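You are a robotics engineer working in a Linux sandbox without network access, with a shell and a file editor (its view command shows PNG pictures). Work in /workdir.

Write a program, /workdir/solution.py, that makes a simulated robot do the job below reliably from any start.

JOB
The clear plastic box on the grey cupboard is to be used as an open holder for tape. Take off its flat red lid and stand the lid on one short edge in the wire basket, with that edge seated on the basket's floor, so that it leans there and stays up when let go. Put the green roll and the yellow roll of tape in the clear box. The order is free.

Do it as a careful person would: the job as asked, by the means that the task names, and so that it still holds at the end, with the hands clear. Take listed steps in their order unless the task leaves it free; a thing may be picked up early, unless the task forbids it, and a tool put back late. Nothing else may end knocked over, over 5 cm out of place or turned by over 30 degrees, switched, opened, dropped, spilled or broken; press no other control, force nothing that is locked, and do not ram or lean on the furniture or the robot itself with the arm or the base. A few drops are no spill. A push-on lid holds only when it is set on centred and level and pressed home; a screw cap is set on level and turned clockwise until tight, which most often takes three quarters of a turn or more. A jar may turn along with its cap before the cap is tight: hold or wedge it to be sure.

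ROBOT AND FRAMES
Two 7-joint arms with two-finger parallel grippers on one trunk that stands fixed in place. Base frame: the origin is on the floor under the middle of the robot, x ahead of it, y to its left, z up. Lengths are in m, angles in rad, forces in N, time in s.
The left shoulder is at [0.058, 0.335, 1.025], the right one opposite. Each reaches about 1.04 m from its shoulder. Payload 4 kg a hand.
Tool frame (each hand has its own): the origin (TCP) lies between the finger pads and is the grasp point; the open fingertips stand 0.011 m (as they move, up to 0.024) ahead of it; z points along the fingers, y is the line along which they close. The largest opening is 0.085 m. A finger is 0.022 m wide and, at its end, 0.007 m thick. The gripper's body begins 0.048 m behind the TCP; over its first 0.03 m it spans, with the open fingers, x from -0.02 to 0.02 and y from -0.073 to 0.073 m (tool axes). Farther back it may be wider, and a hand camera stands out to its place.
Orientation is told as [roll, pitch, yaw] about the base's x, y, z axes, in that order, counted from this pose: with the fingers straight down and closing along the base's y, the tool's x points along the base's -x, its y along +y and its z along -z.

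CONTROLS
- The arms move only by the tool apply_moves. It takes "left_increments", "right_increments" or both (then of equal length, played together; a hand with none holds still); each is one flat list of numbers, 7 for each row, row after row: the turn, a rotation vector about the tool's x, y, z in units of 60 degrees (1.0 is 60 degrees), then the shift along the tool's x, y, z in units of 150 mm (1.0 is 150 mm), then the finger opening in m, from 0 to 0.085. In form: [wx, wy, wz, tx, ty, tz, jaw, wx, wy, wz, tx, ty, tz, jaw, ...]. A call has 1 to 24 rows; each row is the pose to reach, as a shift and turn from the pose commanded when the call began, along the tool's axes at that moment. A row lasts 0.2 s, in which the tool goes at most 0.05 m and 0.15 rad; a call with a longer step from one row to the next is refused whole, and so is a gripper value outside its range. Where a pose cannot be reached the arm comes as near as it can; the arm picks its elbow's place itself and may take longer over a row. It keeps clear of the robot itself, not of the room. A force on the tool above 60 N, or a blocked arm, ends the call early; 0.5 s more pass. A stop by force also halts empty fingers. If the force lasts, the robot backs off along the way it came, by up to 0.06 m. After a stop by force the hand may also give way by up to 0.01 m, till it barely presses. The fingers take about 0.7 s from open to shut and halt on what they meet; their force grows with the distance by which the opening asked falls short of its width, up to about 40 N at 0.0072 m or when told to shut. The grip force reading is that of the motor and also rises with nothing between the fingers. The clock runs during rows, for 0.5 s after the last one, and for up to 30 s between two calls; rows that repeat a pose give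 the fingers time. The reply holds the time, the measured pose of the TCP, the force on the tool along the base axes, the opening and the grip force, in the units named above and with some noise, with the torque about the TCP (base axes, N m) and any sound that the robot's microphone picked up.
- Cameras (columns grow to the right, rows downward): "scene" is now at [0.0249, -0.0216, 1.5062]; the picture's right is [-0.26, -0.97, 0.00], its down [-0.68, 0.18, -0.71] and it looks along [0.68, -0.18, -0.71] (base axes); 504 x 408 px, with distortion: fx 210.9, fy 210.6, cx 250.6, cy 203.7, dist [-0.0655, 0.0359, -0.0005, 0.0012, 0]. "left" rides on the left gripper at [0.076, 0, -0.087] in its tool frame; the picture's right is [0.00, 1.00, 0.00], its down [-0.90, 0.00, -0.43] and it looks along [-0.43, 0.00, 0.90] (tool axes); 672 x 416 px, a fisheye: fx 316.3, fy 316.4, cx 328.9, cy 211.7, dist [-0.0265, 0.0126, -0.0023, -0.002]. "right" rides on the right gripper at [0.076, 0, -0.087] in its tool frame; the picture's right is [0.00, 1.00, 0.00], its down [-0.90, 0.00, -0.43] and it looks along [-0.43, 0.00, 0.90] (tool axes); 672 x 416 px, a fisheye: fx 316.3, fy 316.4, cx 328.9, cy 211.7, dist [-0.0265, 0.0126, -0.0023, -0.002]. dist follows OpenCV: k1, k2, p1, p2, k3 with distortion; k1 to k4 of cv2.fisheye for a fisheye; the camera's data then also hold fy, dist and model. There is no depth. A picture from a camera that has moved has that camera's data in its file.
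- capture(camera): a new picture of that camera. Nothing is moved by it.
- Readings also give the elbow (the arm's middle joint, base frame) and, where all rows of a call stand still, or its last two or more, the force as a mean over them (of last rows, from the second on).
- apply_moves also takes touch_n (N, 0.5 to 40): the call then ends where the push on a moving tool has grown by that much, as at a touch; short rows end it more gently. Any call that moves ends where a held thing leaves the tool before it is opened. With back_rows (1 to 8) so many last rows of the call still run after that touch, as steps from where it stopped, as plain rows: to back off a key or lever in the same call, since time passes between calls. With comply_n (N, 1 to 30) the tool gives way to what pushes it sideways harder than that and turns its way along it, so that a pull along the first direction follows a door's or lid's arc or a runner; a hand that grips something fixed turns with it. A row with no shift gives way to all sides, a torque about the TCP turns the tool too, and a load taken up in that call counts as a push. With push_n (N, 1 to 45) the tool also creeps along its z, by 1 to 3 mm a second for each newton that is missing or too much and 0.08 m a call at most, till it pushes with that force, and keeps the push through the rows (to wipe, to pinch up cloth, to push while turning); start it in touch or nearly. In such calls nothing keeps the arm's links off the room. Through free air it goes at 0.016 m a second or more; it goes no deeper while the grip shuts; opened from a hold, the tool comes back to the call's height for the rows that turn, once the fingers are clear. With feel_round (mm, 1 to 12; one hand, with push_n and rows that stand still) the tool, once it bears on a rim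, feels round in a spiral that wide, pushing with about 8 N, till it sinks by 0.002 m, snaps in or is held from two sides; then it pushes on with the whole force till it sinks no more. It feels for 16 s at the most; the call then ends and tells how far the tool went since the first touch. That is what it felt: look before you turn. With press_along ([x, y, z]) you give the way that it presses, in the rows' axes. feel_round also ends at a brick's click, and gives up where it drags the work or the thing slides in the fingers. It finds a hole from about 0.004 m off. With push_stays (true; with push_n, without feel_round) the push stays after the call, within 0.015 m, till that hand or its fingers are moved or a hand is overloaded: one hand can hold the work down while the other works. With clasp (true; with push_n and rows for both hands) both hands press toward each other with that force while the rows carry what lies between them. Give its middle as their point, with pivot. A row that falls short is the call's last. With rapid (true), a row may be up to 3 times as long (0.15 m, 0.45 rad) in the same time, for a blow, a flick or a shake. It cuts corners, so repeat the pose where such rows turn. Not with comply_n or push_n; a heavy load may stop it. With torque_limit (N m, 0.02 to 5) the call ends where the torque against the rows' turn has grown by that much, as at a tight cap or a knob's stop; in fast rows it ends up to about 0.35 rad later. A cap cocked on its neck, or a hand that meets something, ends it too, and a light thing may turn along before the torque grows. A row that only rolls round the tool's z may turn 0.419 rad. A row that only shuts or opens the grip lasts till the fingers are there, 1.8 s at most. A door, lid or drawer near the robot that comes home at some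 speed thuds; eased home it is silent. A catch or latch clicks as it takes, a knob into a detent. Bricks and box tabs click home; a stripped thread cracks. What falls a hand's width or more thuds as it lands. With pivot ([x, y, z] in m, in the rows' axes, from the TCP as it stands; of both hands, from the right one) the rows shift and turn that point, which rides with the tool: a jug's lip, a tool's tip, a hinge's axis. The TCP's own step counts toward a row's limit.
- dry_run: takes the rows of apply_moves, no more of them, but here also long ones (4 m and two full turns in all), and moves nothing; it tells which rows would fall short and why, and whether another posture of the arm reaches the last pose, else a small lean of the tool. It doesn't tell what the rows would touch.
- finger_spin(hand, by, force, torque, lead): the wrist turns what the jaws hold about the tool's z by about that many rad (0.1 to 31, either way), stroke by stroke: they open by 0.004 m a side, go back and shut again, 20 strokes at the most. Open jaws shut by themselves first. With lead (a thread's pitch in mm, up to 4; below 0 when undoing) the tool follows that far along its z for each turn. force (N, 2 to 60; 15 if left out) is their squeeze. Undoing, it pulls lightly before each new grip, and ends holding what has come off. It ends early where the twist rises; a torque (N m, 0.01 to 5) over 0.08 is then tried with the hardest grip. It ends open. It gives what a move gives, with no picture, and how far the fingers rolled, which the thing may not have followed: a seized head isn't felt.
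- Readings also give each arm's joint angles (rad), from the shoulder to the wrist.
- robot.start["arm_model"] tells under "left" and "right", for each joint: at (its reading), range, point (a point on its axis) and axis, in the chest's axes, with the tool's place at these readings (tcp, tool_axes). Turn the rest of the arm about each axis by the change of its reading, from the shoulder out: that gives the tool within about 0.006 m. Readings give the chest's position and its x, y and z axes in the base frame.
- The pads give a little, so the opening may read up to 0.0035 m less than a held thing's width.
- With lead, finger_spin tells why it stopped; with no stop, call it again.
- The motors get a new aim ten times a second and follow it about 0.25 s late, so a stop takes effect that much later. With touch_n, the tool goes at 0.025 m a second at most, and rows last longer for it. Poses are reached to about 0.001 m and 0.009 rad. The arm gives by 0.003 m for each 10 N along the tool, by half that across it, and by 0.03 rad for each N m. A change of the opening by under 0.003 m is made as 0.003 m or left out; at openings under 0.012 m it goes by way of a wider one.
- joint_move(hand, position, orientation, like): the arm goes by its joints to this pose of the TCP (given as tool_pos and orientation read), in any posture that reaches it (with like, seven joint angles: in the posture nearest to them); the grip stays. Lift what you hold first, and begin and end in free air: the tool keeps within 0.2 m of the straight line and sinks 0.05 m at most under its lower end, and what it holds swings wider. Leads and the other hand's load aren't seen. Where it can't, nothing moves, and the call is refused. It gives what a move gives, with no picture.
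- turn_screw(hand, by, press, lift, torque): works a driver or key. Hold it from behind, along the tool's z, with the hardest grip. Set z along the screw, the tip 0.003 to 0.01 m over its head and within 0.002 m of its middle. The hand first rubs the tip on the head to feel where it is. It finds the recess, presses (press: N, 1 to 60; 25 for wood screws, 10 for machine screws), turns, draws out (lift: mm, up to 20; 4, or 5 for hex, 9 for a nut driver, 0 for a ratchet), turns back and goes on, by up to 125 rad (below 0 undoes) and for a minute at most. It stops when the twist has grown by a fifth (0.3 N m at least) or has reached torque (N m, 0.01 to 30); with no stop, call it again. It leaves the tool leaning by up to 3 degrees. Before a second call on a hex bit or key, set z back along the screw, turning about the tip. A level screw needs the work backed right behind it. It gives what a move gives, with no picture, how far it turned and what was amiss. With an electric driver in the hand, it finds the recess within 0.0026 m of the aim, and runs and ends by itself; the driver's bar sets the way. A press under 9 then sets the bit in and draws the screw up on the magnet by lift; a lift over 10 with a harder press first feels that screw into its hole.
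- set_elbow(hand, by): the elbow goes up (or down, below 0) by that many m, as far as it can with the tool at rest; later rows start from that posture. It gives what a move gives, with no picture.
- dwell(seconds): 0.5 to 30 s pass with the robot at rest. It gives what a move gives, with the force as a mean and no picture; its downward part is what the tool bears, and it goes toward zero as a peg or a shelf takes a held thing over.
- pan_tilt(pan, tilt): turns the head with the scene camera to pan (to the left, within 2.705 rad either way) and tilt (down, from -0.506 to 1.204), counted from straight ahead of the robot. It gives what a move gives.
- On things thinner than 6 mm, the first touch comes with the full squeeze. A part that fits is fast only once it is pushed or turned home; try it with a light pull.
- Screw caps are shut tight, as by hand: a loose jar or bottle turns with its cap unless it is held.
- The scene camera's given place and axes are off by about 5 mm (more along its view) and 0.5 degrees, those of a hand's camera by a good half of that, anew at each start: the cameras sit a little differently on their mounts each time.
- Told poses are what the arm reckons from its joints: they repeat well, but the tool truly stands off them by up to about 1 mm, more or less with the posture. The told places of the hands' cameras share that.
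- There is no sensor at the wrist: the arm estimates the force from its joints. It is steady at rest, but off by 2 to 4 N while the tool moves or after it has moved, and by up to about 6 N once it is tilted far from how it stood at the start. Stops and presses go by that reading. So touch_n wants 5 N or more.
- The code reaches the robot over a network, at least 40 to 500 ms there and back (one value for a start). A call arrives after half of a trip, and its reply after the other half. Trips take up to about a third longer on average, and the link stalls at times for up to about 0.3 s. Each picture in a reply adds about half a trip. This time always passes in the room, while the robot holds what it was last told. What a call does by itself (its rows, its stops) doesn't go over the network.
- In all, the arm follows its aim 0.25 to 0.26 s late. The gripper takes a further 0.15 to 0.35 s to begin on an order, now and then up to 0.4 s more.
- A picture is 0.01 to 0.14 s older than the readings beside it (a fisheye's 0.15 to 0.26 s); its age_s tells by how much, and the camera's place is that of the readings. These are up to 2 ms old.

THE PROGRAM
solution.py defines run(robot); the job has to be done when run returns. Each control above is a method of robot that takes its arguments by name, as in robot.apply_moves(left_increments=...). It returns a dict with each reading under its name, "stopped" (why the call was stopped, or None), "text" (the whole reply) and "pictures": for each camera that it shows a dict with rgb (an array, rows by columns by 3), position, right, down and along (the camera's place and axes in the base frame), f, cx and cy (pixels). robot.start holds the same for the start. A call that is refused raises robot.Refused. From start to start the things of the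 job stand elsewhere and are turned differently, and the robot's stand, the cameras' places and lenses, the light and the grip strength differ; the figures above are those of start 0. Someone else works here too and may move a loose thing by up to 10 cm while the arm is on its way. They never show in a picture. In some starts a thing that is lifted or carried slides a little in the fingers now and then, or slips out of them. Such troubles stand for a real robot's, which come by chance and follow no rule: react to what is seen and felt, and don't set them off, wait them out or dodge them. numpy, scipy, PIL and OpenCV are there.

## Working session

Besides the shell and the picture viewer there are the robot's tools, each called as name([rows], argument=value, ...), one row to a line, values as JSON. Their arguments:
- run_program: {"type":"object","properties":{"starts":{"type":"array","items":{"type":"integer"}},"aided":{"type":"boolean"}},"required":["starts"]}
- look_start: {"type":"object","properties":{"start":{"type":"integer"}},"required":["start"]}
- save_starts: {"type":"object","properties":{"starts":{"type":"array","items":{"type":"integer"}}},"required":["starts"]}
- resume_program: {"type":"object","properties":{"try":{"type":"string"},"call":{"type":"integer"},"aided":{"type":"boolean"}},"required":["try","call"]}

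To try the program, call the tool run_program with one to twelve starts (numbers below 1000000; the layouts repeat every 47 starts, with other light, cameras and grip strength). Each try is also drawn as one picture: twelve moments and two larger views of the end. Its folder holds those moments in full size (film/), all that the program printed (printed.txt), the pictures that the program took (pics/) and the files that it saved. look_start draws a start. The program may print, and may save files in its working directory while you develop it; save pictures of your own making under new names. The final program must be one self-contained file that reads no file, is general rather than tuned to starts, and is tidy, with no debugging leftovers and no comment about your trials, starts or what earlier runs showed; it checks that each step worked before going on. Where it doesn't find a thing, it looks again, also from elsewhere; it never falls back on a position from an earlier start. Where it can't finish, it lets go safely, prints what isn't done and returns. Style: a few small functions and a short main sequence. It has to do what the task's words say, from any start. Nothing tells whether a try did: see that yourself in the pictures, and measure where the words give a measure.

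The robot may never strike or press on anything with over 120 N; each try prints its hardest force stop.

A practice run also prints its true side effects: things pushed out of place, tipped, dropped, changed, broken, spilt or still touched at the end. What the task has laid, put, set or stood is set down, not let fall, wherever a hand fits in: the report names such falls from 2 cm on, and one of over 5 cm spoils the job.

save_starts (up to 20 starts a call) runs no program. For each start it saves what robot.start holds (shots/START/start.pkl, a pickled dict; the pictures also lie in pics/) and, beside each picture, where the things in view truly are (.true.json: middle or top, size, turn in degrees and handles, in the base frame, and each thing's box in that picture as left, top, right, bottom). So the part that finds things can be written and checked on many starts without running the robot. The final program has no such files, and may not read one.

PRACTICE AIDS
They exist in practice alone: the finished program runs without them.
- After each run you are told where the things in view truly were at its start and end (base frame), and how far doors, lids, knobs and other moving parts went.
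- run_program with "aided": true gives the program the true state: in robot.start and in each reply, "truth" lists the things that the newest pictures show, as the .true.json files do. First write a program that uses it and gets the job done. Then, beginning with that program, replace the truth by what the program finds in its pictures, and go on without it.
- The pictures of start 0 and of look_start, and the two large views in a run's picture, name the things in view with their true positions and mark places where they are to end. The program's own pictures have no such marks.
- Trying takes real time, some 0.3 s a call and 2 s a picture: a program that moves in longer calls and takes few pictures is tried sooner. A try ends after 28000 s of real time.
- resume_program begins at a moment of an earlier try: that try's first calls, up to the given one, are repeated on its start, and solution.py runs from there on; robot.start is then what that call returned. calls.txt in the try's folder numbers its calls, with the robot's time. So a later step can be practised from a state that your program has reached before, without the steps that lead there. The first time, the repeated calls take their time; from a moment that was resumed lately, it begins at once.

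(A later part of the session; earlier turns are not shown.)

```bash
cd /workdir && cat src/g_lid.py
```

```text
# ---------------------------------------------------------------- the lid

LID_BALLS = np.array([[x, y, -0.012, 0.018] for x in (-0.072, -0.036, 0, 0.036, 0.072) for y in (-0.032, 0, 0.032)])
FOOT_BALLS = placed(LID_BALLS, shift(z=0.032))  # the box's lower part
BASKET_BALLS = np.array([[0.028, 0, 0.015, 0.045], [-0.028, 0, 0.015, 0.045],
                         [0, 0.018, 0.048, 0.018], [0, -0.018, 0.048, 0.018]])
# The hand comes down behind the box's end and slides in under the lid, which is wider than the fingers open.
HOLD = np.array([shift(x, 0, z) @ aim(0, 20) for x, z in ((-0.105, 0.1), (-0.105, 0.04), (-0.052, 0.022))])
NEARER = shift(-0.03)
PINCHING = hand_balls(0.045)
OVERHANG, PINCH_DEPTH = 0.0106, 0.004  # from the lid's edge to the box's wall, and to the fingertips that peel it
LID_GRIPS = [shift(0.05, side * 0.021, -0.0085) @ aim(-side * (90 + angle), 0, roll) @ shift(z=-tip(0.017))
             for side in (1, -1) for angle in (0, 15, 30, 45) for roll in (90, -90)]
MEETINGS = np.array([shift(x, y, z) @ turn("zy", yaw, roll) for x, y, z, yaw, roll in product(
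    (-0.28, -0.2, -0.12, -0.04), (0.04, 0.1, 0.16, 0.3), (0.15, 0.22), range(0, 360, 15), range(0, 360, 45))])

# The handle halves the basket, so the lid's foot goes into one half and turns to its diagonal on the way down.
# Each stage: the middle of the foot in the basket's frame (mm), then yaw, lean and tilt in the lid's own plane.
WAY_IN = np.array([[40.2, -12.2, 75, -113, 7.5, -10.8],  # over the basket
                   [40.2, -12.2, 40, -113, 7.5, -10.8],  # over its rim
                   [39.9, -10.0, 29, -116, 7.5, -10.8],  # inside it
                   [37.5, -13.2, 20, -121, 7.5, -10.8],  # seated
                   [37.5, -13.2, 16, -121, 7.5, -10.8]])  # pressed on
MIRRORED = WAY_IN * [1, -1, 1, -1, 1, -1] + [0, 0, 0, 180, 0, 0]
UPRIGHT = pose((0, 0, 0.085), np.array([[0, 1, 0], [0, 0, 1], [1, 0, 0]]))
WAYS_IN = [np.array([half @ shift(*row[:3] / 1000) @ turn("zxy", *row[3:]) @ UPRIGHT for row in rows])
           for half in HALVES for rows in (WAY_IN, MIRRORED)]


def blocks_hold(scene, colour, margin=0.006):
    holds = scene["box"] @ np.vstack([HOLD, NEARER @ HOLD])
    return clearance(holds, hand_balls(OPEN), {colour: scene[colour]}).min() < margin


def pinch(along):
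    """The tool's pose on the lid's long edge, with the lower fingertip just under the skirt."""
    return shift(along, 0.049 - PINCH_DEPTH, -0.0085) @ aim(-90, 0, -90) @ shift(z=-tip(0.017))


def plans_to_open(scene):
    """Ways to peel the lid off: cost, how the box is tipped on its far edge to give the left hand room, the grip."""
    holds = scene["box"] @ HOLD
    if reaches("right", holds).all() and clearance(holds, hand_balls(OPEN), scene, "lid", "box", *ROLLS).min() > 0.004:
        for angle, along in product(range(12, 37, 3), (-0.025, 0)):
            tipped, grip = shift(0, -0.038) @ turn("x", angle) @ shift(0, 0.038), pinch(along)
            tools = scene["box"] @ tipped @ LID_ON_BOX @ np.array([grip @ shift(z=-0.03), grip])
            if reaches("left", tools).all() and clearance(tools, hand_balls(0.03), scene, "lid", "box").min() > 0.006:
                return [(0.02 * angle + strain("right", holds).max() + strain("left", tools).max(), tipped, grip)]
    return []


def place_for_box(scene, home):
    """Where the opened box is set down: a little nearer if it is so far off that a hand hardly gets into it."""
    nearer = scene["box"] @ NEARER
    far = min(norm(scene["box"][:2, 3] - SHOULDER[hand][:2]) for hand in HANDS) > 0.8
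    free = clearance(nearer @ HOLD, hand_balls(OPEN), scene, "lid", "box").min() > 0.004
    return nearer if far and free and near(nearer, home, 0.04) else scene["box"]


def check_held(arms, hand):
    require(0.002 < arms.width(hand) < 0.028, "the lid is not between the fingers")


def gauge(arms, hand, grip, pictures, spread=IN_HAND):
    """The pose of the held lid as the pictures show it."""
    check_held(arms, hand)
    lid = follow(pictures, "red", LID, arms.tool(hand) @ inv(grip), spread)
    require(lid is not None, "the lid is not seen in the hand")
    note("gauge", (difference(arms.tool(hand) @ inv(grip), lid) * [1e3, 1e3, 1e3, 57.3, 57.3, 57.3]).round(1))  #D
    arms.hold(hand, LID_BALLS, lid)
    return lid


def touch_box(arms, lid, grip):
    """Touches the held box's wall with the lower fingertip. Returns the lid's felt pose in the right hand's frame."""
    in_hand = inv(arms.tool("right")) @ lid
    arms.move("left", lid @ grip, step=0.004)
    require(arms.feel("left", lid @ grip @ shift(z=0.025), step=0.001, touch_n=6), "the box is not felt")
    ahead = difference(arms.tool("right") @ in_hand @ grip, arms.tool("left"))[2]
    note("EV", "touch%.1f" % (1e3 * ahead))  #D
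    arms.move("left", lid @ grip, step=0.004)
    return in_hand @ shift(y=0.7 * np.clip(OVERHANG - PINCH_DEPTH - ahead, -0.004, 0.004))


def gain_strength(arms, scene):
    """Helps the stretched left arm to pull: its elbow goes aside, and if that will not do the box comes nearer."""
    to, raised = (SHOULDER["left"] - arms.tool("left")[:3, 3])[:2], arms.readings["left_elbow"][2] - 1.0
    arms.call("set_elbow", hand="left", by=-max(raised, 0.01))
    nearer = max(norm(to) - 0.87, 0 if raised > 0.04 else 0.05)
    note("EV", "strength%.0f" % (1e3 * nearer))  #D
    if nearer > 0:
        up, across = shift(z=0.025), shift(*nearer * to / norm(to))
        way = path([up, across @ up], 0.02) @ arms.tool("right") @ inv(HOLD[2])
        require(clearance(way, FOOT_BALLS, scene, "lid", "box").min() > 0, "the box cannot be brought nearer")
        arms.move_both(up)
        arms.move_both(across)


def peel_off(arms, scene, in_hand, grip):
    """The left hand pinches the lid's edge and pulls it up until it bears no load.

    A fingertip that reaches too deep catches on the box's flange; then it puts the lid back and takes it less deep.
    """
    depth, pull, popped, unloaded, pinched = 0, 0.028, False, arms.force("left"), arms.tool("left")
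    for _ in range(7):
        lid = arms.tool("right") @ in_hand
        low, out, high = (lid @ shift(0, y - depth, z) @ grip for y, z in ((0, 0), (0.002, 0.012), (0.002, pull)))
        if arms.jaw["left"]:
            arms.move("left", low, step=0.004)
            arms.grip("left", 0)
            check_held(arms, "left")
            pinched = arms.tool("left")
        arms.feel("left", out, high, step=0.003)
        popped, risen = popped or "pop" in arms.readings.get("heard", ""), near(arms.tool("left"), high, 0.008)
        note("PEEL", depth, pull, popped, (arms.force("left") - unloaded) @ lid[:3, 2], arms.width("left"))  #D
        if arms.width("left") < 0.012:
            depth += 0.0012
        elif risen and (unloaded - arms.force("left")) @ lid[:3, 2] < 6:
            return arms.move("left", shift(z=0.025) @ high, step=0.005)
        else:
            arms.feel("left", low, step=0.003)
            if not risen and not popped:
                gain_strength(arms, scene)
                pinched = arms.tool("left")
                continue
            if not near(arms.tool("left"), pinched, 0.01):
                continue
            depth, pull = (depth - 0.0012, pull) if popped else (depth - 0.0007, pull + 0.008)
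        arms.grip("left", 0.03)
    raise Failed("the lid does not come off")


@contextmanager
def box_tipped(arms, box, tipped, place):
    """The right hand holds the box tipped meanwhile and then sets it down at that place, or back if that failed."""
    arms.move("right", *box @ HOLD[1:], step=0.005, touch_n=15)
    try:
        require(0.07 < arms.grip("right", 0) < 0.083, "the fingers missed the box")
        arms.move("right", box @ tipped @ HOLD[2], step=0.004)
        yield
    except Failed:
        place = box
        arms.draw_back("left")
        raise
    finally:
        height = max(0.003, (arms.tool("right") - box @ tipped @ HOLD[2])[2, 3])
        arms.feel("right", shift(z=height) @ place @ HOLD[2], step=0.004)
        arms.feel("right", place @ HOLD[2], step=0.002, touch_n=8)
        if arms.width("right") < 0.002:  # the box has slipped out and may lie on the fingers
            arms.move("right", place @ HOLD[1], step=0.008)
        arms.grip("right", OPEN)
        arms.move("right", *place @ HOLD[1::-1], step=0.012)


def take_off_lid(arms, scene, place):
    """The right hand holds the box while the left one peels the lid off. Returns that hand and its grip."""
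    tipped, grip = cheapest(plans_to_open(scene), "the box is out of reach")
    arms.travel("right", scene, *scene["box"] @ HOLD)
    lid = follow(arms.both_pictures(), "red", LID, scene["box"] @ LID_ON_BOX, IN_HAND)
    require(lid is not None and near(box_under(lid), scene["box"], 0.008, 4), "the box is no longer there")
    box = box_under(lid)
    lid, place = box @ tipped @ LID_ON_BOX, place @ inv(scene["box"]) @ box
    with box_tipped(arms, box, tipped, place):
        arms.travel("left", scene, lid @ grip @ shift(z=-0.03), lid @ grip, jaw=0.03)
        seen = follow(arms.both_pictures(), "red", LID, lid, IN_HAND)
        require(seen is not None and near(seen, lid, 0.008, 5), "the box slipped")
        note("open", tipped[2, 1], grip[0, 3], "off", difference(lid, seen) * [1e3, 1e3, 1e3, 57.3, 57.3, 57.3])  #D
        peel_off(arms, scene, touch_box(arms, lid, grip), grip)
        scene["box"] = place
        del scene["lid"]
    return "left", inv(gauge(arms, "left", grip, arms.both_pictures(), LOOSE)) @ arms.tool("left")


def loose_lid_grips():
    """Grips on a loose lid, across its edge or on its skirt: a cost and the tool's poses on the way there."""
    places = ((0.01, 0.049, 0), (0.04, 0.049, 0), (0.068, 0.046, 25), (0.078, 0.038, 50), (0.078, 0.038, 85))
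    pinches = ((0, 0.006, 0.025), (0, 0.006, 0.012), (15, 0.005, 0.015), (30, 0.006, 0.01), (0, 0.006, 0.006),
               (20, 0.003, 0.006), (32, 0.003, 0.006), (42, 0.003, 0.005))
    for half, end, (x, y, yaw), roll in product(HALVES, (1, -1), places, (90, -90)):
        edge = half @ shift(end * x, y, -0.0085) @ turn("z", -end * yaw)
        cost = 10 * x + yaw / 100
        for side, (pitch, under, depth) in product((pose(), turn("y", 180)), pinches):
            tool = shift(z=-0.0085 - under) @ aim(-90, pitch) @ shift(0.015, 0, -tip(0.03)) @ turn("z", roll)
            way = [shift(y=0.012) @ tool @ BACK, shift(y=0.012) @ tool, shift(y=-depth) @ tool]
            yield cost + pitch / 50 - 40 * depth, edge @ side @ np.array(way)
        for tilt in range(-66, 67, 22):
            tool = edge @ shift(0, -0.001, 0.0025 - abs(tilt) / 6000) @ turn("yz", tilt, roll + 90) @ shift(z=-tip(0))
            yield cost + abs(tilt) / 50, np.array([tool @ BACK, tool])


def plans_to_pick(scene, *ignored):
    """Ways to take up the lid where it lies: cost, hand and the tool's poses in the lid's frame."""
    for hand, (cost, way) in product(HANDS, loose_lid_grips()):
        tools, balls = np.array([*scene["lid"] @ way, HOVER @ scene["lid"] @ way[-1]]), hand_balls(0.03)
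        room = clearance(tools, balls, scene, "lid", *ignored).min()
        free = room > 0.001 and clearance(tools, balls, {"room": scene["room"]}).min() > 0.005
        if free and reaches(hand, tools).all():
            yield cost + strain(hand, tools).max() - 100 * min(room, 0.012), hand, way


def on_table(lid):
    """The lid's pose, made level if it lies about flat on the cupboard."""
    rests = [flat(lid[:3, 3], heading(lid[:, 0])) @ rest for rest in (shift(z=0.0265), FLIP)]
    return next((rest for rest in rests if near(lid, rest, 0.007, 4)), lid)


def pick_lid(arms, scene, tries=3):
    """Takes up a lid that has slipped out of the fingers, after a closer look. Returns the hand and its grip."""
    before, (hand, way) = scene["lid"], cheapest(plans_to_pick(scene), "the fallen lid is out of reach")
    note("EV pick", hand, way[-1][:3, 3].round(3), way[-1][:3, 2].round(2))  #D
    arms.rest(OTHER[hand], scene)
    arms.travel(hand, scene, hover(hand, before @ way[0]), *before @ way, jaw=0.03)
    look_at(arms, scene, OTHER[hand], before[:3, 3] + [0, 0, 0.03], 0.3)
    lid = follow(arms.both_pictures(), "red", LID, before, ANYHOW)
    require(lid is not None and tries, "the fallen lid is no longer there")
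    scene["lid"] = on_table(lid)
    if not near(scene["lid"], before, 0.008, 5):
        return pick_lid(arms, scene, tries - 1)
    tools = scene["lid"] @ way
    arms.feel(hand, *tools, step=0.005, touch_n=8)
    arms.grip(hand, 0)
    check_held(arms, hand)
    del scene["lid"]
    arms.move(hand, HOVER @ tools[-1], step=0.005)
    return hand, inv(gauge(arms, hand, way[-1], arms.both_pictures(), ANYHOW)) @ arms.tool(hand)


def plans_to_stand(scene, holder="left", held=None):
    """Ways to stand the lid in the basket: cost, hand, grip and the lid's way in. Handovers add to the cost."""
    grips = [(0.6 * (hand == holder), hand, grip) for hand, grip in product(HANDS, LID_GRIPS)]
    if held is not None and any(near(held, grip, 0.015, 15) for grip in LID_GRIPS):
        grips.append((-3, holder, held))
    for (cost, hand, grip), way in product(grips, WAYS_IN):
        tools = scene["basket"] @ way @ grip
        tools = np.array([*tools, tools[-1] @ BACK])
        if norm(to_wrist(hand, tools), axis=1).max() < REACH and reaches(hand, tools).all():
            room = clearance(tools, hand_balls(0.06), scene, "lid").min()
            beside = clearance(scene["basket"] @ way[-1:], LID_BALLS, scene, "lid", "basket", "room")[0]
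            cost += strain(hand, tools).max() - 40 * min(room, 0.03) - 40 * min(beside, 0.015) - 0.5 * tools[-1, 2, 0]
            if room > (0.004 if grip is held else 0.008):
                yield cost, hand, grip, way


def can_take(scene, hand, tools, margin):
    """For each pose on the held lid, whether that hand gets there."""
    able = reaches(hand, tools) & reaches(hand, tools @ BACK)
    for back in (np.eye(4), BACK):
        able[able] = clearance(tools[able] @ back, PINCHING, scene) > margin
    return able


def way_out(hand, lid, grip):
    """The poses by which a hand draws back from its grip on the lid and rises over it."""
    return [lid @ grip @ BACK, lifted(hand, lid @ grip @ BACK, lid[2, 3] + 0.085)]


def gets_away(hand, lid, grip, other_grip):
    """Whether a hand's way out is clear of the lid and of the arm that holds it."""
    swept = arm_balls(hand, inverse(hand, path(way_out(hand, lid, grip)[::-1], 0.025)))
    holder = arm_balls(OTHER[hand], inverse(OTHER[hand], lid @ other_grip[None]))
    return apart(swept, holder) > 0.012 and apart(swept, placed(LID_BALLS, lid)) > 0.004


def meetings(scene, giver, now, grip, wanted):
    """For each wanted grip of the other hand, the cheapest handover: cost, lid's pose, giver's grip, taker's grip."""
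    taker, lids = OTHER[giver], scene["room"] @ MEETINGS
    lids = lids[can_take(scene, giver, lids @ grip, 0.02)]
    lids = lids[clearance(lids, LID_BALLS, scene) > 0.02]
    ways = difference(now, lids @ grip)
    costs = 2 * norm(ways[:, :3], axis=1) + norm(ways[:, 3:], axis=1) + strain(giver, lids @ grip)
    costs += np.maximum(apply(inv(scene["room"]), lids[:, :3, 3]) - [0, 0.1, 0.15], 0) @ [0, 6, 5]
    for new, twist in product(wanted, HALVES):
        gap, tools = apart(placed(PINCHING, twist @ new), placed(PINCHING, grip)), lids @ twist @ new
        able = np.flatnonzero(gap > 0.012 and can_take(scene, taker, tools, 0.025))
        total = costs + strain(taker, tools) - 40 * min(gap, 0.02)
        for i in able[total[able].argsort()][:30]:
            if gets_away(taker, lids[i], twist @ new, grip) and gets_away(giver, lids[i], grip, twist @ new):
                yield total[i], lids[i] @ twist, twist @ grip, new
                break


def plans_to_hand_over(scene, giver, now, grip, hand, wanted):
    """Next handovers on the way to that hand and grip; a hand changes its own grip by way of the other one."""
    if giver != hand:
        return meetings(scene, giver, now, grip, [wanted])
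    return [(cost + 0.7 * back[0], lid, old, new)
            for cost, lid, old, new in meetings(scene, giver, now, grip, LID_GRIPS)
            for back in meetings(scene, OTHER[giver], lid @ new, new, [wanted])]


def hand_over(arms, scene, giver, plans, later):
    """Passes the lid to the other hand, which is to take it through the later poses. Returns its holder and grip."""
    taker, (lid, grip, new) = OTHER[giver], cheapest(plans, "the lid cannot change hands")
    note("handover", apply(inv(scene["room"]), lid[:3, 3]), lid[:3, 0], lid[:3, 2])  #D
    arms.carry(giver, scene, lid @ grip)
    arms.travel(taker, scene, *way_out(taker, lid, new)[::-1], *(stage @ new for stage in (lid, *later)))
    lid = gauge(arms, giver, grip, arms.both_pictures(), LOOSE)
    grip = inv(lid) @ arms.tool(giver)
    crowded = apart(placed(PINCHING, new), placed(PINCHING, grip)) < 0.007
    if crowded or not can_take(scene, taker, lid @ new[None], 0.008):
        note("EV replan")  #D
        return giver, grip
    arms.grip(taker, 0.045)
    arms.move(taker, lid @ new @ BACK, lid @ new, step=0.012)
    arms.grip(taker, 0)
    check_held(arms, taker)
    arms.hold(taker, LID_BALLS, lid)
    arms.grip(giver, 0.045)
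    back, high = way_out(giver, lid, grip)
    arms.feel(giver, back, step=0.005, touch_n=15)
    arms.grip(giver, OPEN)
    arms.feel(giver, high)
    return taker, new


def sight_basket(arms, scene, hand, grip, way):
    """Holds the lid over the basket while the other hand looks at both. Returns the true grip."""
    def liking(view):
        """The view should face the lid, be steep, and pass clear of lid and hand on its way to the basket."""
        balls, ray = placed(np.vstack([load, PINCHING]), arms.tool(hand)), apply(before, [0, 0, 0.03]) - view[:3, 3]
        clear = (norm(np.cross(balls[:, :3] - view[:3, 3], ray / norm(ray)), axis=1) - balls[:, 3]).min()
        return abs(view[:3, 2] @ lids[-1, :3, 2]) - view[2, 2] + 30 * min(clear, 0.04) - 2 * (ray @ across > 0)

    before, load, lids = scene["basket"], arms.load[hand], scene["basket"] @ way
    across = np.cross([0, 0, 1], lids[0, :3, 3] - SHOULDER[hand]) * SENSE[hand][0]
    arms.carry(hand, scene, lifted(hand, lids[0] @ grip, TOP + 0.105, load), *lids @ grip)
    look_at(arms, {**scene, "lid": arms.tool(hand) @ inv(grip)}, OTHER[hand], lids[-1, :3, 3], 0.3, liking)
    pictures = [arms.picture(OTHER[hand]), arms.picture(hand)]
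    lid, guess = gauge(arms, hand, grip, pictures), basket_guess(pictures[0], scene["room"])
    basket = best_fit([fit_basket(pictures[0], before[:3, 3], 0.35), fit_basket(pictures[0], guess)], 1.4)
    require(basket is not None, "the basket is not seen")
    scene["basket"] = basket @ turn("z", 180 * (basket[:, 0] @ before[:, 0] < 0))
    return inv(lid) @ arms.tool(hand)


def stand_lid(arms, scene, hand, grip, way):
    """Seats the lid in the basket and opens the fingers around it. If it does not stay up, it is lifted out again."""
    screen = placed(BASKET_BALLS, scene["basket"])
    arms.move(hand, scene["basket"] @ way[0] @ grip, step=0.005)
    grip = inv(gauge(arms, hand, grip, arms.both_pictures(screen))) @ arms.tool(hand)
    tools = scene["basket"] @ way @ grip
    arms.feel(hand, *tools[:3], step=0.003, touch_n=8)
    if near(arms.tool(hand), tools[2], 0.008):
        arms.feel(hand, *tools[3:], step=0.0008, touch_n=5)
    seated = gauge(arms, hand, grip, arms.both_pictures(screen))
    in_basket("felt", scene["basket"], arms.tool(hand) @ inv(grip))  #D
    in_basket("seen", scene["basket"], seated)  #D
    if seated[2, 3] < TOP + way[3, 2, 3] + 0.0025 and near(seated, scene["basket"] @ way[3], 0.007, 4):
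        arms.grip(hand, 0.021, 0.028, 0.038, 0.05, 0.06)
        lid = follow(arms.both_pictures(screen), "red", LID, seated, LOOSE)
        in_basket("open", scene["basket"], lid)  #D
        if lid is not None and near(lid, seated, 0.009, 6.5):
            scene["lid"] = lid
            with suppress(Failed):
                arms.rest(OTHER[hand], scene)
            arms.move(hand, arms.tool(hand) @ BACK, step=0.008)
            arms.grip(hand, OPEN)
            return True
        arms.grip(hand, 0.04, 0.025, 0)
        arms.hold(hand, LID_BALLS, seated)
    arms.feel(hand, shift(z=0.008) @ arms.tool(hand), tools[0], step=0.005)
    return False


def place_lid(arms, scene, holder, grip):
    """Takes the held lid to the basket, changing hands as needed."""
    for _ in range(10):
        hand, wanted, way = cheapest(plans_to_stand(scene, holder, grip), "the basket is out of reach")
        basket = scene["basket"]
        try:
            arms.rest(OTHER[holder], scene)
            if wanted is grip:
                grip = sight_basket(arms, scene, hand, grip, way)
                usable = any(plan[2] is grip and plan[3] is way for plan in plans_to_stand(scene, hand, grip))
                if usable and near(scene["basket"], basket, 0.008, 5) and stand_lid(arms, scene, hand, grip, way):
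                    return
            else:
                plans = plans_to_hand_over(scene, holder, arms.tool(holder), grip, hand, wanted)
                holder, grip = hand_over(arms, scene, holder, plans, basket @ way if hand != holder else [])
        except Failed as trouble:
            print("Trouble:", trouble)
            note("TROUBLE", trouble)  #D
            check_held(arms, holder)
            arms.let_go(OTHER[holder], scene)
    raise Failed("the lid does not stay up")


# ---------------------------------------------------------------- bringing things into reach

SHOVES = [turn("z", way) @ shift(far) @ turn("z", yaw - way) for far, way, yaw in product(
    (0, 0.018, 0.035), range(0, 360, 45), range(-21, 22, 7)) if far or not way]


def handle_grips():
    """Ways to pinch the bar of the basket's handle: the tool's poses on the way there."""
    for along, yaw, pitch in product((0.012, -0.012), range(0, 360, 10), (25, 32, 40, 50)):
        axes = aim(yaw, pitch)
        roll = np.degrees(np.arctan(axes[1, 1] / (axes[1, 0] + 1e-9)))
        grip = shift(0, along, 0.0585) @ aim(yaw, pitch, roll) @ shift(z=0.012 - tip(0.003))
        yield np.array([grip @ BACK, grip])


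def shoved(scene, name, goal):
    """The new poses of a thing that is slid to a goal and of what rides on it."""
    riders = ["lid"] if is_closed(scene) else [colour for colour in ROLLS if is_stored(scene, colour)]
    return {key: goal @ inv(scene[name]) @ scene[key] for key in ([name, *riders] if name == "box" else [name])}


def plans_to_shove(scene, name, home, then):
    """Small slides of a thing, near its home, after which there are plans: cost, name, hand, way, opening, goal."""
    ways, opening, size = ([HOLD], OPEN, 1) if name == "box" else (handle_grips(), 0.022, 0.72)
    others = {key: scene[key] for key in scene if key not in shoved(scene, name, home)}
    body = FOOT_BALLS * [size, size, 1, 1]

    def free(hand, tools):
        return reaches(hand, tools).all() and clearance(tools, hand_balls(opening), others).min() > 0.004

    takes = [(hand, way) for hand, way in product(HANDS, ways) if free(hand, scene[name] @ way)]
    for goal in (scene[name] @ shove for shove in SHOVES if takes):
        if near(goal, home, 0.038, 23) and clearance(goal[None], body, others)[0] > 0:
            costs = [plan[0] for plan in then({**scene, **shoved(scene, name, goal)})]
            effort = norm(difference(home, goal) * [10, 10, 0, 0, 0, 1])
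            for hand, way in takes if costs else []:
                if free(hand, goal @ way):
                    yield min(costs) + effort + strain(hand, scene[name] @ way).max(), name, hand, way, opening, goal


def plans_to_put_back(scene, home):
    """Slides that take the box back toward its home if it has strayed."""
    return [] if near(scene["box"], home, 0.042, 25) else plans_to_shove(scene, "box", home, lambda moved: [[0]])


def shove(arms, scene, plans):
    name, hand, way, opening, goal = cheapest(plans, "the next thing to take is out of reach")
    note("shove", name, hand, difference(scene[name], goal) * [1e3, 1e3, 1e3, 57.3, 57.3, 57.3])  #D
    tools = scene[name] @ way
    arms.rest(OTHER[hand], scene)
    arms.travel(hand, scene, *tools, *goal @ way[::-1], jaw=opening)
    arms.move(hand, *tools[1:], step=0.005, touch_n=10)
    require(opening - 0.021 < arms.grip(hand, 0) < opening - 0.002, f"the fingers missed the {name}")
    arms.move(hand, shift(z=0.002) @ tools[-1], shift(z=0.002) @ goal @ way[-1], goal @ way[-1], step=0.005, touch_n=15)
    scene.update(shoved(scene, name, goal))
    arms.grip(hand, opening)
    arms.move(hand, *goal @ way[-2::-1], step=0.012)
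    arms.rest(hand, scene)
    arms.grip(hand, OPEN)


def make_way(arms, scene, homes, then):
    """Slides and turns the basket, or else the box, a little so that a step that had no plans gets some."""
    plans = list(plans_to_shove(scene, "basket", homes["basket"], then))
    shove(arms, scene, plans or plans_to_shove(scene, "box", homes["box"], then))
```

```bash
cd /workdir && cat src/e_look.py; cat dev/ed.py dev/tr.sh dev/wrap.py dev/t2.py; ls
```

```text
# ---------------------------------------------------------------- finding things

# How far a thing's place (m) and turn (rad) may be off a guess.
LEVEL = np.array([0.02, 0.02, 1e-5, 1e-5, 1e-5, 0.2])
IN_HAND = np.array([0.01, 0.01, 0.001, 0.02, 0.02, 0.2])
LOOSE = np.array([0.01, 0.01, 0.01, 0.2, 0.2, 0.2])
ANYHOW = np.array([0.03, 0.03, 0.03, 0.6, 0.6, 0.6])
SPINS = np.array([turn("z", yaw) for yaw in range(0, 360, 10)])
TUMBLES = np.array([turn("zyx", *angles)
                    for angles in product(range(0, 180, 10), range(-80, 81, 20), range(0, 360, 20))])
FROM_ABOVE = np.array([1, 1, 0, 1])
CUPBOARD = ((-0.34, -0.2, -0.01), (0.63, 0.22, 0.3))  # where on its top the middle of a thing can be
# The places on the cupboard that the left and the right hand look at, first and when something is not found.
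SIGHTS = (((0.07, 0.08, 0), (-0.24, 0.08, 0)),
          ((0.18, 0.16, 0), (-0.12, -0.06, 0)),
          ((0.04, -0.05, 0), (-0.3, 0.16, 0)))


def look_at(arms, scene, hand, target, distance, liking=None):
    """Brings a hand's camera to the best liked viewpoint, by default a steep one, at which the arms do not cross."""
    bearing, other = heading(target - SHOULDER[hand]), arms.balls(OTHER[hand]) * FROM_ABOVE
    views = np.array(list(product(range(-95, 96, 5), range(25, 76, 10), (0, 0.05, 0.1, 0.2, 0.3, 0.45))))
    tools = np.array([pose(target) @ aim(bearing + yaw, pitch, 90) @ shift(z=-distance - more) @ inv(CAMERA)
                      for yaw, pitch, more in views])
    rating = [liking(tool @ CAMERA) for tool in tools] if liking else -np.abs(views - [0, 65, 0]) @ [0.004, 0.02, 0]
    free = reaches(hand, tools) & (clearance(tools, hand_balls(OPEN), scene) > 0.04)
    gaps = np.zeros(len(tools))
    for i in np.flatnonzero(free):
        postures = inverse(hand, np.array([tools[i], lifted(hand, tools[i], OVER_ALL)]))
        gaps[i] = min(0.06, apart(arm_balls(hand, postures) * FROM_ABOVE, other))
    for i in [i for i in np.argsort(4 * views[:, 2] - rating - 15 * gaps) if gaps[i] > 0.02][:46:15]:
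        note("VIEW", views[i], rating[i], gaps[i])  #D
        with suppress(Failed):
            return arms.travel(hand, scene, tools[i])
    raise Failed("there is no free viewpoint")


def best_fit(fits, least):
    """Of (pose, match) pairs, the pose that matches best, or None if none matches well enough."""
    found, match = max(fits, key=lambda fit: fit[1], default=(None, 0))
    note("fit", traceback.extract_stack()[-2].name, float(match), found is not None and (found[:3, 3], round(heading(found[:, 0]), 1), found[2, :3].round(2)))  #D
    return found if match > least else None


def spot(pictures, colour, parts, rests, spread, allowed, least=0.6):
    """The pose of a thing of that colour that lies about as in one of the rests, at an allowed place; or None."""
    corners, fits = np.vstack(parts), []
    for picture in pictures:
        for outline, rest in product(picture.outlines(colour), rests):
            ground = picture.on_level(outline, TOP + apply(rest, corners)[:, 2].mean())
            middle, sides, yaw = cv2.minAreaRect(ground[:, :2].astype(np.float32))
            if 0.6 < max(sides) / np.ptp(corners[:, 0]) < 2 and allowed(np.r_[middle, TOP]):
                guess = flat(middle, yaw + 90 * (sides[1] > sides[0])) @ rest
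                fits.append(fit_outline([(picture, outline)], parts, guess, spread))
    return best_fit(fits, least)


def follow(pictures, colour, parts, guess, spread):
    """The pose of a thing of that colour near a guess, or None."""
    views, size = [], np.ptp(np.vstack(parts))
    for picture in pictures:
        to = guess[:3, 3] - picture.pose[:3, 3]
        close = [outline for outline in picture.outlines(colour)
                 if np.median(norm(np.cross(picture.rays(outline), to), axis=1)) < 0.8 * size]
        views += [(picture, outline) for outline in sorted(close, key=area)[-1:]]
    return best_fit([fit_outline(views, parts, guess, spread)], 0.5)


def box_under(lid):
    """The pose of the box that a lid sits on, with its y toward the robot."""
    return flat(lid[:3, 3], heading(lid[:, 0]) + 180 * (lid[:2, 1] @ lid[:2, 3] > 0))


def find_room(arms):
    """The cupboard's frame, which the closed box marks: from the first pictures or else from a sweep of the head."""
    pictures = map(Picture, arms.robot.start["pictures"].values())
    for pan in (0, 0.7, -0.7, None):
        lid = spot(pictures, "red", LID, [LID_ON_BOX], LEVEL, lambda place: norm(place[:2]) < 1.2, 0.55)
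        if lid is not None:
            return box_under(lid)
        require(pan is not None, "the box with the red lid is nowhere to be seen")
        for hand in HANDS:
            arms.rest(hand, {}, 0.8 * np.array([np.cos(pan), np.sin(pan), 1]))
        arms.call("pan_tilt", pan=pan, tilt=0.75)
        pictures = [arms.picture("scene"), *arms.both_pictures()]


def is_closed(scene):
    return "lid" in scene and "box" in scene and any(
        near(scene["lid"] @ half, scene["box"] @ LID_ON_BOX, 0.008, 4) for half in HALVES)


def is_standing(scene):
    if "lid" not in scene or "basket" not in scene:
        return False
    foot = min(apply(inv(scene["basket"]) @ scene["lid"], [[0.085, 0, 0], [-0.085, 0, 0]]), key=lambda end: end[2])
    return abs(scene["lid"][2, 0]) > 0.85 and inside(((-0.057, -0.034, 0), (0.057, 0.034, 0.028)), foot)


def is_stored(scene, colour):
    return colour in scene and "box" in scene and inside(
        ((-0.07, -0.035, 0), (0.07, 0.035, 0.045)), apply(inv(scene["box"]) @ scene[colour], [0, 0, 0.0095]))


def on_cupboard(room, place):
    return inside(CUPBOARD, apply(inv(room), place)) and not inside(CLEANER, apply(inv(room), place), 0.01)


def find_roll(pictures, room, colour):
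    """The pose of a roll that lies level on the cupboard, or else anyhow; or None."""
    allowed, leans = partial(on_cupboard, room), [shift(z=0.03) @ turn("x", angle) for angle in (0, 60, -60)]
    roll = spot(pictures, colour, ROLL, [np.eye(4)], LEVEL, allowed)
    if roll is None:
        roll = spot(pictures, colour, ROLL, leans, ANYHOW, allowed, 0.5)
        roll = roll if roll is None else follow(pictures, colour, ROLL, roll, ANYHOW)
    return roll if roll is None or roll[2, 2] > 0 else roll @ shift(z=0.019) @ FLIP


def find_lid(pictures, room):
    """The lid's pose, however it lies, from its outlines in two pictures; or None."""
    views, across, misfit = [], [], 0
    for picture in pictures:
        outlines = [outline for outline in picture.outlines("red")
                    if any(on_cupboard(room, place) for place in picture.on_level(outline[::10], TOP + 0.04))]
        if not outlines:
            return None
        views.append((picture, max(outlines, key=area)))
        ray = picture.rays(cv2.minAreaRect(views[-1][1].astype(np.float32))[0])
        across.append(np.eye(3) - np.outer(ray, ray))
    middle = np.linalg.solve(sum(across), sum(part @ picture.pose[:3, 3] for part, picture in zip(across, pictures)))
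    guesses = pose(middle) @ TUMBLES @ shift(z=0.01)
    corners, ways = np.array([apply(guess, np.vstack(LID)) for guess in guesses]), SPINS[:18, :2, 0].T
    for picture, outline in views:
        misfit += np.abs(np.ptp(picture.pixels(corners) @ ways, axis=1) - np.ptp(outline @ ways, axis=0)).sum(axis=1)
    ranked = guesses[misfit.argsort()]
    starts = [*ranked[ranked[:, 2, 2] > 0][:4], *ranked[ranked[:, 2, 2] <= 0][:4]]
    return best_fit([fit_outline(views, LID, start, ANYHOW) for start in starts], 0.6)


def find_closed_lid(pictures, room):
    """The lid's pose if both pictures show it sitting on the box, or None."""
    lid = spot(pictures, "red", LID, [LID_ON_BOX], LEVEL, partial(on_cupboard, room), 0.8)
    checked = None if lid is None else follow(pictures, "red", LID, lid, LOOSE)
    return lid if checked is not None and near(checked, lid, 0.015, 4) else None


def spot_all(pictures, scene):
    """The poses of the job's things in the pictures; None for those that are not found."""
    room, lid = scene["room"], find_closed_lid(pictures, scene["room"])
    box = None if lid is None else box_under(lid)
    if "box" not in scene:
        room = box if box is not None and near(box, room, 0.045, 8) else room
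    elif box is None:
        lid = follow(pictures, "red", LID, scene["lid"], LOOSE) if is_standing(scene) else None
        lid = find_lid(pictures, room) if lid is None else lid
        box = best_fit([fit_rim(pictures, scene["box"])], 0.45)
    basket = best_fit([fit_basket(pictures[0], basket_guess(pictures[0], room))], 1)
    rolls = {colour: find_roll(pictures, room, colour) for colour in ROLLS}
    found = dict(room=room, lid=lid, box=box, basket=basket, **rolls)
    for name in scene.keys() if lid is not None else ():
        if norm(lid[:2, 3] - scene[name][:2, 3]) < 0.09 and (found[name] is None or name == "basket"):
            found[name] = scene[name]  # the lid hides it
    return found


def survey(arms, scene):
    """Looks over the cupboard with both hands, from other places too if need be, and brings the scene up to date."""
    missing = set(BLOCKS)
    for sights in SIGHTS:
        for hand, sight in zip(HANDS[::-1], sights[::-1]):
            look_at(arms, scene, hand, apply(scene["room"], sight), 0.38)
        for name, found in spot_all(arms.both_pictures(), scene).items():
            if found is not None and name in missing:
                scene[name] = found
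                missing.remove(name)
        arms.furniture = {"room": scene["room"]}
        note_scene(scene, missing)  #D
        if not missing:
            return
    raise Failed("not found: " + ", ".join(sorted(missing)))


def sub(f,*pairs):
    p=f'/workdir/{f}.py'; s=open(p).read()
    for a,b in zip(pairs[::2],pairs[1::2]):
        assert s.count(a)==1,(f,a,s.count(a)); s=s.replace(a,b)
    open(p,'w').write(s)
def block(f,start,end,new):
    p=f'/workdir/{f}.py'; s=open(p).read(); a=s.index(start); b=s.index(end,a+1) if end else len(s); open(p,'w').write(s[:a]+new+s[b:])
#!/bin/bash
sed 's/next_step>//; s/open_box>//; s/>move>feel/>mv/; s/np.float64//g; s/array//g; s/take_off_lid>/tol>/; s/place_lid>/pl>/; s/; the commanded pose is now the measured one//; s/stopped in row/row/' /workdir/runs/$1/trace.txt | { if [ -z "$Q" ]; then sed 's/ q\[[^]]*\]//'; else cat; fi; } | cut -c1-${2:-190}

# ======== dev wrapper
import traceback, pickle, time
np.set_printoptions(suppress=True,linewidth=250,precision=4)
_LOG=open('trace.txt','w'); _PICS=[]; TEST={}
def note(*a): print('#',*[round(float(x),3) if isinstance(x,float) else x for x in a],file=_LOG,flush=True)
def in_basket(tag,basket,lid):
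    if lid is None: return note(tag,None)
    L=inv(basket)@lid@inv(UPRIGHT); x=np.r_[L[:3,3]*1e3,Rotation.from_matrix(L[:3,:3]).as_euler('ZXY',degrees=True)]
    if x[0]<0: x=x*[-1,-1,1,1,1,1]+[0,0,0,180,0,0]
    x[3]=(x[3]+180)%360-180
    if x[3]>-90: x=x*[1,-1,1,-1,1,-1]+[0,0,0,-180,0,0]
    note('INBASKET',tag,x.round(1))
def note_scene(scene,missing):
    r=inv(scene['room']); note('SCENE',' '.join(f"{k}{((r@v)[:3,3]*1e3).round().astype(int).tolist()}y{heading((r@v)[:,0]):.0f}z{v[2,2]:.2f}" for k,v in scene.items() if k!='room'),'missing',missing or '')
class _Proxy:
    def __init__(s,r): s.r=r; s.start=r.start; s.Refused=r.Refused; s.n=0; s.last={}
    def __getattr__(s,name):
        def f(**k):
            s.n+=1; st=traceback.extract_stack(); where='>'.join(x.name for x in st[:-1] if x.filename==st[-1].filename and x.name not in('run','call','<listcomp>','<genexpr>'))
            try: r=getattr(s.r,name)(**k)
            except s.r.Refused as e: print(s.n,name,where,'REFUSED',e,file=_LOG,flush=True); raise
            h=k.get('hand') or k.get('camera') or ('left' if 'left_increments' in k else 'right' if 'right_increments' in k else None)
            o=f"{s.n} t{r.get('t')} {where} {h}"
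            if name=='dry_run': o+=' '+r['text']
            elif name=='capture': _PICS.append((s.n,h,r['pictures'][h],r.get('truth'))); o+=f' PIC{len(_PICS)}'
            elif h: o+=f" p{r[h+'_tool_pos']} F{r[h+'_wrist_force']} w{r[h+'_grip_width']} g{r[h+'_gripper_force']} q{np.round(r[h+'_joint angles'],1).tolist()}".replace(', ',',')
            if 'like' in k and np.abs(np.array(k['like'])-r[h+'_joint angles']).max()>0.5: o+=f" UNLIKE{np.round(k['like'],1).tolist()}"
            if r.get('stopped'): o+=' STOP '+str(r['stopped'])[:160]
            x={a:b for a,b in r.items() if a not in s.start and a not in('truth','taken') and 'mean force' not in a and 'joints allow' not in a and name!='dry_run'}
            if x: o+=' X'+str(x)[:200]
            if name!='dwell' or x: print(o,file=_LOG,flush=True)
            for t in r.get('truth') or []:
                if t['name'] in('lid','store box','wire basket','insulating tape'):
                    v=f"{t['centre']} y{t['yaw']} t{t['tilt']} {t['foot_top_z']}"; L=s.last.setdefault(t['name'],[])
                    w=np.r_[np.array(t['centre'])*1e3,t['yaw']*('tape' not in t['name']),t['tilt']]
                    if all(np.abs(w-o).max()>1.5 for o in L[-3 if 'tape' in t['name'] else -1:]) or (name=='capture' and t['name'] in TEST.get('always',())): print('     =',t['name'],v,file=_LOG,flush=True); L.append(w)
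            if r.get('truth'): TEST['truth']={t['name']:t for t in r['truth']}
            return {a:b for a,b in r.items() if a!='truth'}
        return f
_run=run
def run(robot):
    try: _setup(robot); _run(_Proxy(robot))
    except Exception as e:
        traceback.print_exc(file=_LOG); _LOG.flush(); print('EXC',repr(e)[:200])
    finally: pickle.dump(_PICS,open('pics.pkl','wb')); note('cpu',time.process_time())
def _setup(robot): pickle.dump(dict(robot.start),open('start.pkl','wb'))
def resumed(robot,**jaw):
    a=Arms.__new__(Arms); a.robot=robot; a.readings=robot.start; a.jaw={h:jaw.get(h,OPEN) for h in HANDS}; a.mount={}; a.call('dwell',seconds=1.5); a.ordered={h:a.tool(h) for h in HANDS}; return a
def brief(arms):
    t=TEST['truth']; return ' | '.join(f"{t[k]['centre']} t{t[k]['tilt']} {t[k]['foot_top_z']}" for k in('lid','store box'))+f" FL{arms.readings['left_wrist_force']} FR{arms.readings['right_wrist_force']} w{arms.width('left')}"
exec(open('/workdir/dev/env.py').read())
LOG=[]
def move_roll(arms,scene,colour,plans):
    plans=list(plans); hand,grip,opening,width,pick,place=cheapest(plans,f'{colour} out of reach'); g=place@inv(grip); scene[colour]=flat(g[:3,3])
    LOG.append(f"{'store' if is_stored(scene,colour) else 'ASIDE'}:{colour[0]}/{hand[0]}{'W' if width>.03 else ''}/{min(p[0] for p in plans):.1f}/t{np.degrees(np.arccos(min(g[2,2],1))):.0f}")
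def make_way(arms,scene,homes,then):
    for name in("basket","box"):
        plans=list(plans_to_shove(scene,name,homes.get(name,scene[name]),then))
        if plans: break
    name,hand,way,opening,goal=cheapest(plans,f'no shove for {then.__name__}'); homes.setdefault(name,scene[name]); d=difference(scene[name],goal); LOG.append(f"SHOVE:{name}/{hand[0]}/{norm(d[:3])*1e3:.0f}/{d[5]*57.3:.0f}"); scene[name]=goal; scene['lid']=scene['box']@LID_ON_BOX
def take_off_lid(arms,scene,place):
    lift,grip=cheapest(plans_to_open(scene),'open'); LOG.append(f'tip{np.degrees(np.arcsin(lift[2,1])):.0f}/{grip[0,3]*1e3:.0f}'+'N'*(place is not scene['box'])); del scene['lid']; scene['box']=place; return 'left',grip
def place_lid(arms,scene,holder,grip):
    now=shift(z=.05)@scene['box']@LID_ON_BOX@grip
    for _ in range(5):
        hand,wanted,way=cheapest(plans_to_stand(scene,holder,grip),'stand')
        if hand==holder and wanted is grip: break
        lid,old,grip=cheapest(plans_to_hand_over(scene,holder,now,grip,hand,wanted),'handover'); holder=OTHER[holder]; now=lid@grip; LOG.append('ho'+str((apply(inv(scene['room']),lid[:3,3])*100).round().astype(int).tolist()).replace(' ',''))
    class A:
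        def joints(s,h): return inverse(h,s.t[None])[0]
        def carry(s,h,sc,t,*a): s.t=t
        load={hand:placed(LID_BALLS,inv(grip))}
        def balls(s,h): return arm_balls(h,s.joints(h)[None],s.load[h])
        def tool(s,h): return s.t
        def travel(s,*a): pass
        def picture(s,*a): raise StopIteration
    globals()['note']=lambda *a: LOG.append(f'V{a[1]}{a[2]:.2f}/{a[3]:.3f}') if a[0]=='VIEW' else None
    with suppress(StopIteration): sight_basket(A(),scene,hand,grip,way)
    scene['lid']=scene['basket']@way[3]; LOG.append('stand/'+hand[0])
def play(s,sc):
    LOG.clear(); homes=dict(sc); t=time.time()
    try:
        for _ in range(9):
            if not undone(sc): break
            next_step(None,sc,homes)
        else: LOG.append('LOOP')
    except Failed as e: LOG.append(f'FAILED {e}')
    return f"{s} {time.time()-t:.0f}s "+' '.join(LOG)
if __name__=='__main__':
    for s,sc in scenes():
        if len(sys.argv)<2 or str(s) in sys.argv: print(play(s,sc),flush=True)
__pycache__
dev
ls_true.py
m.png
pics
runs
sheet0.png
sheet12.png
sheet24.png
shots
solution.py
src
start0
```

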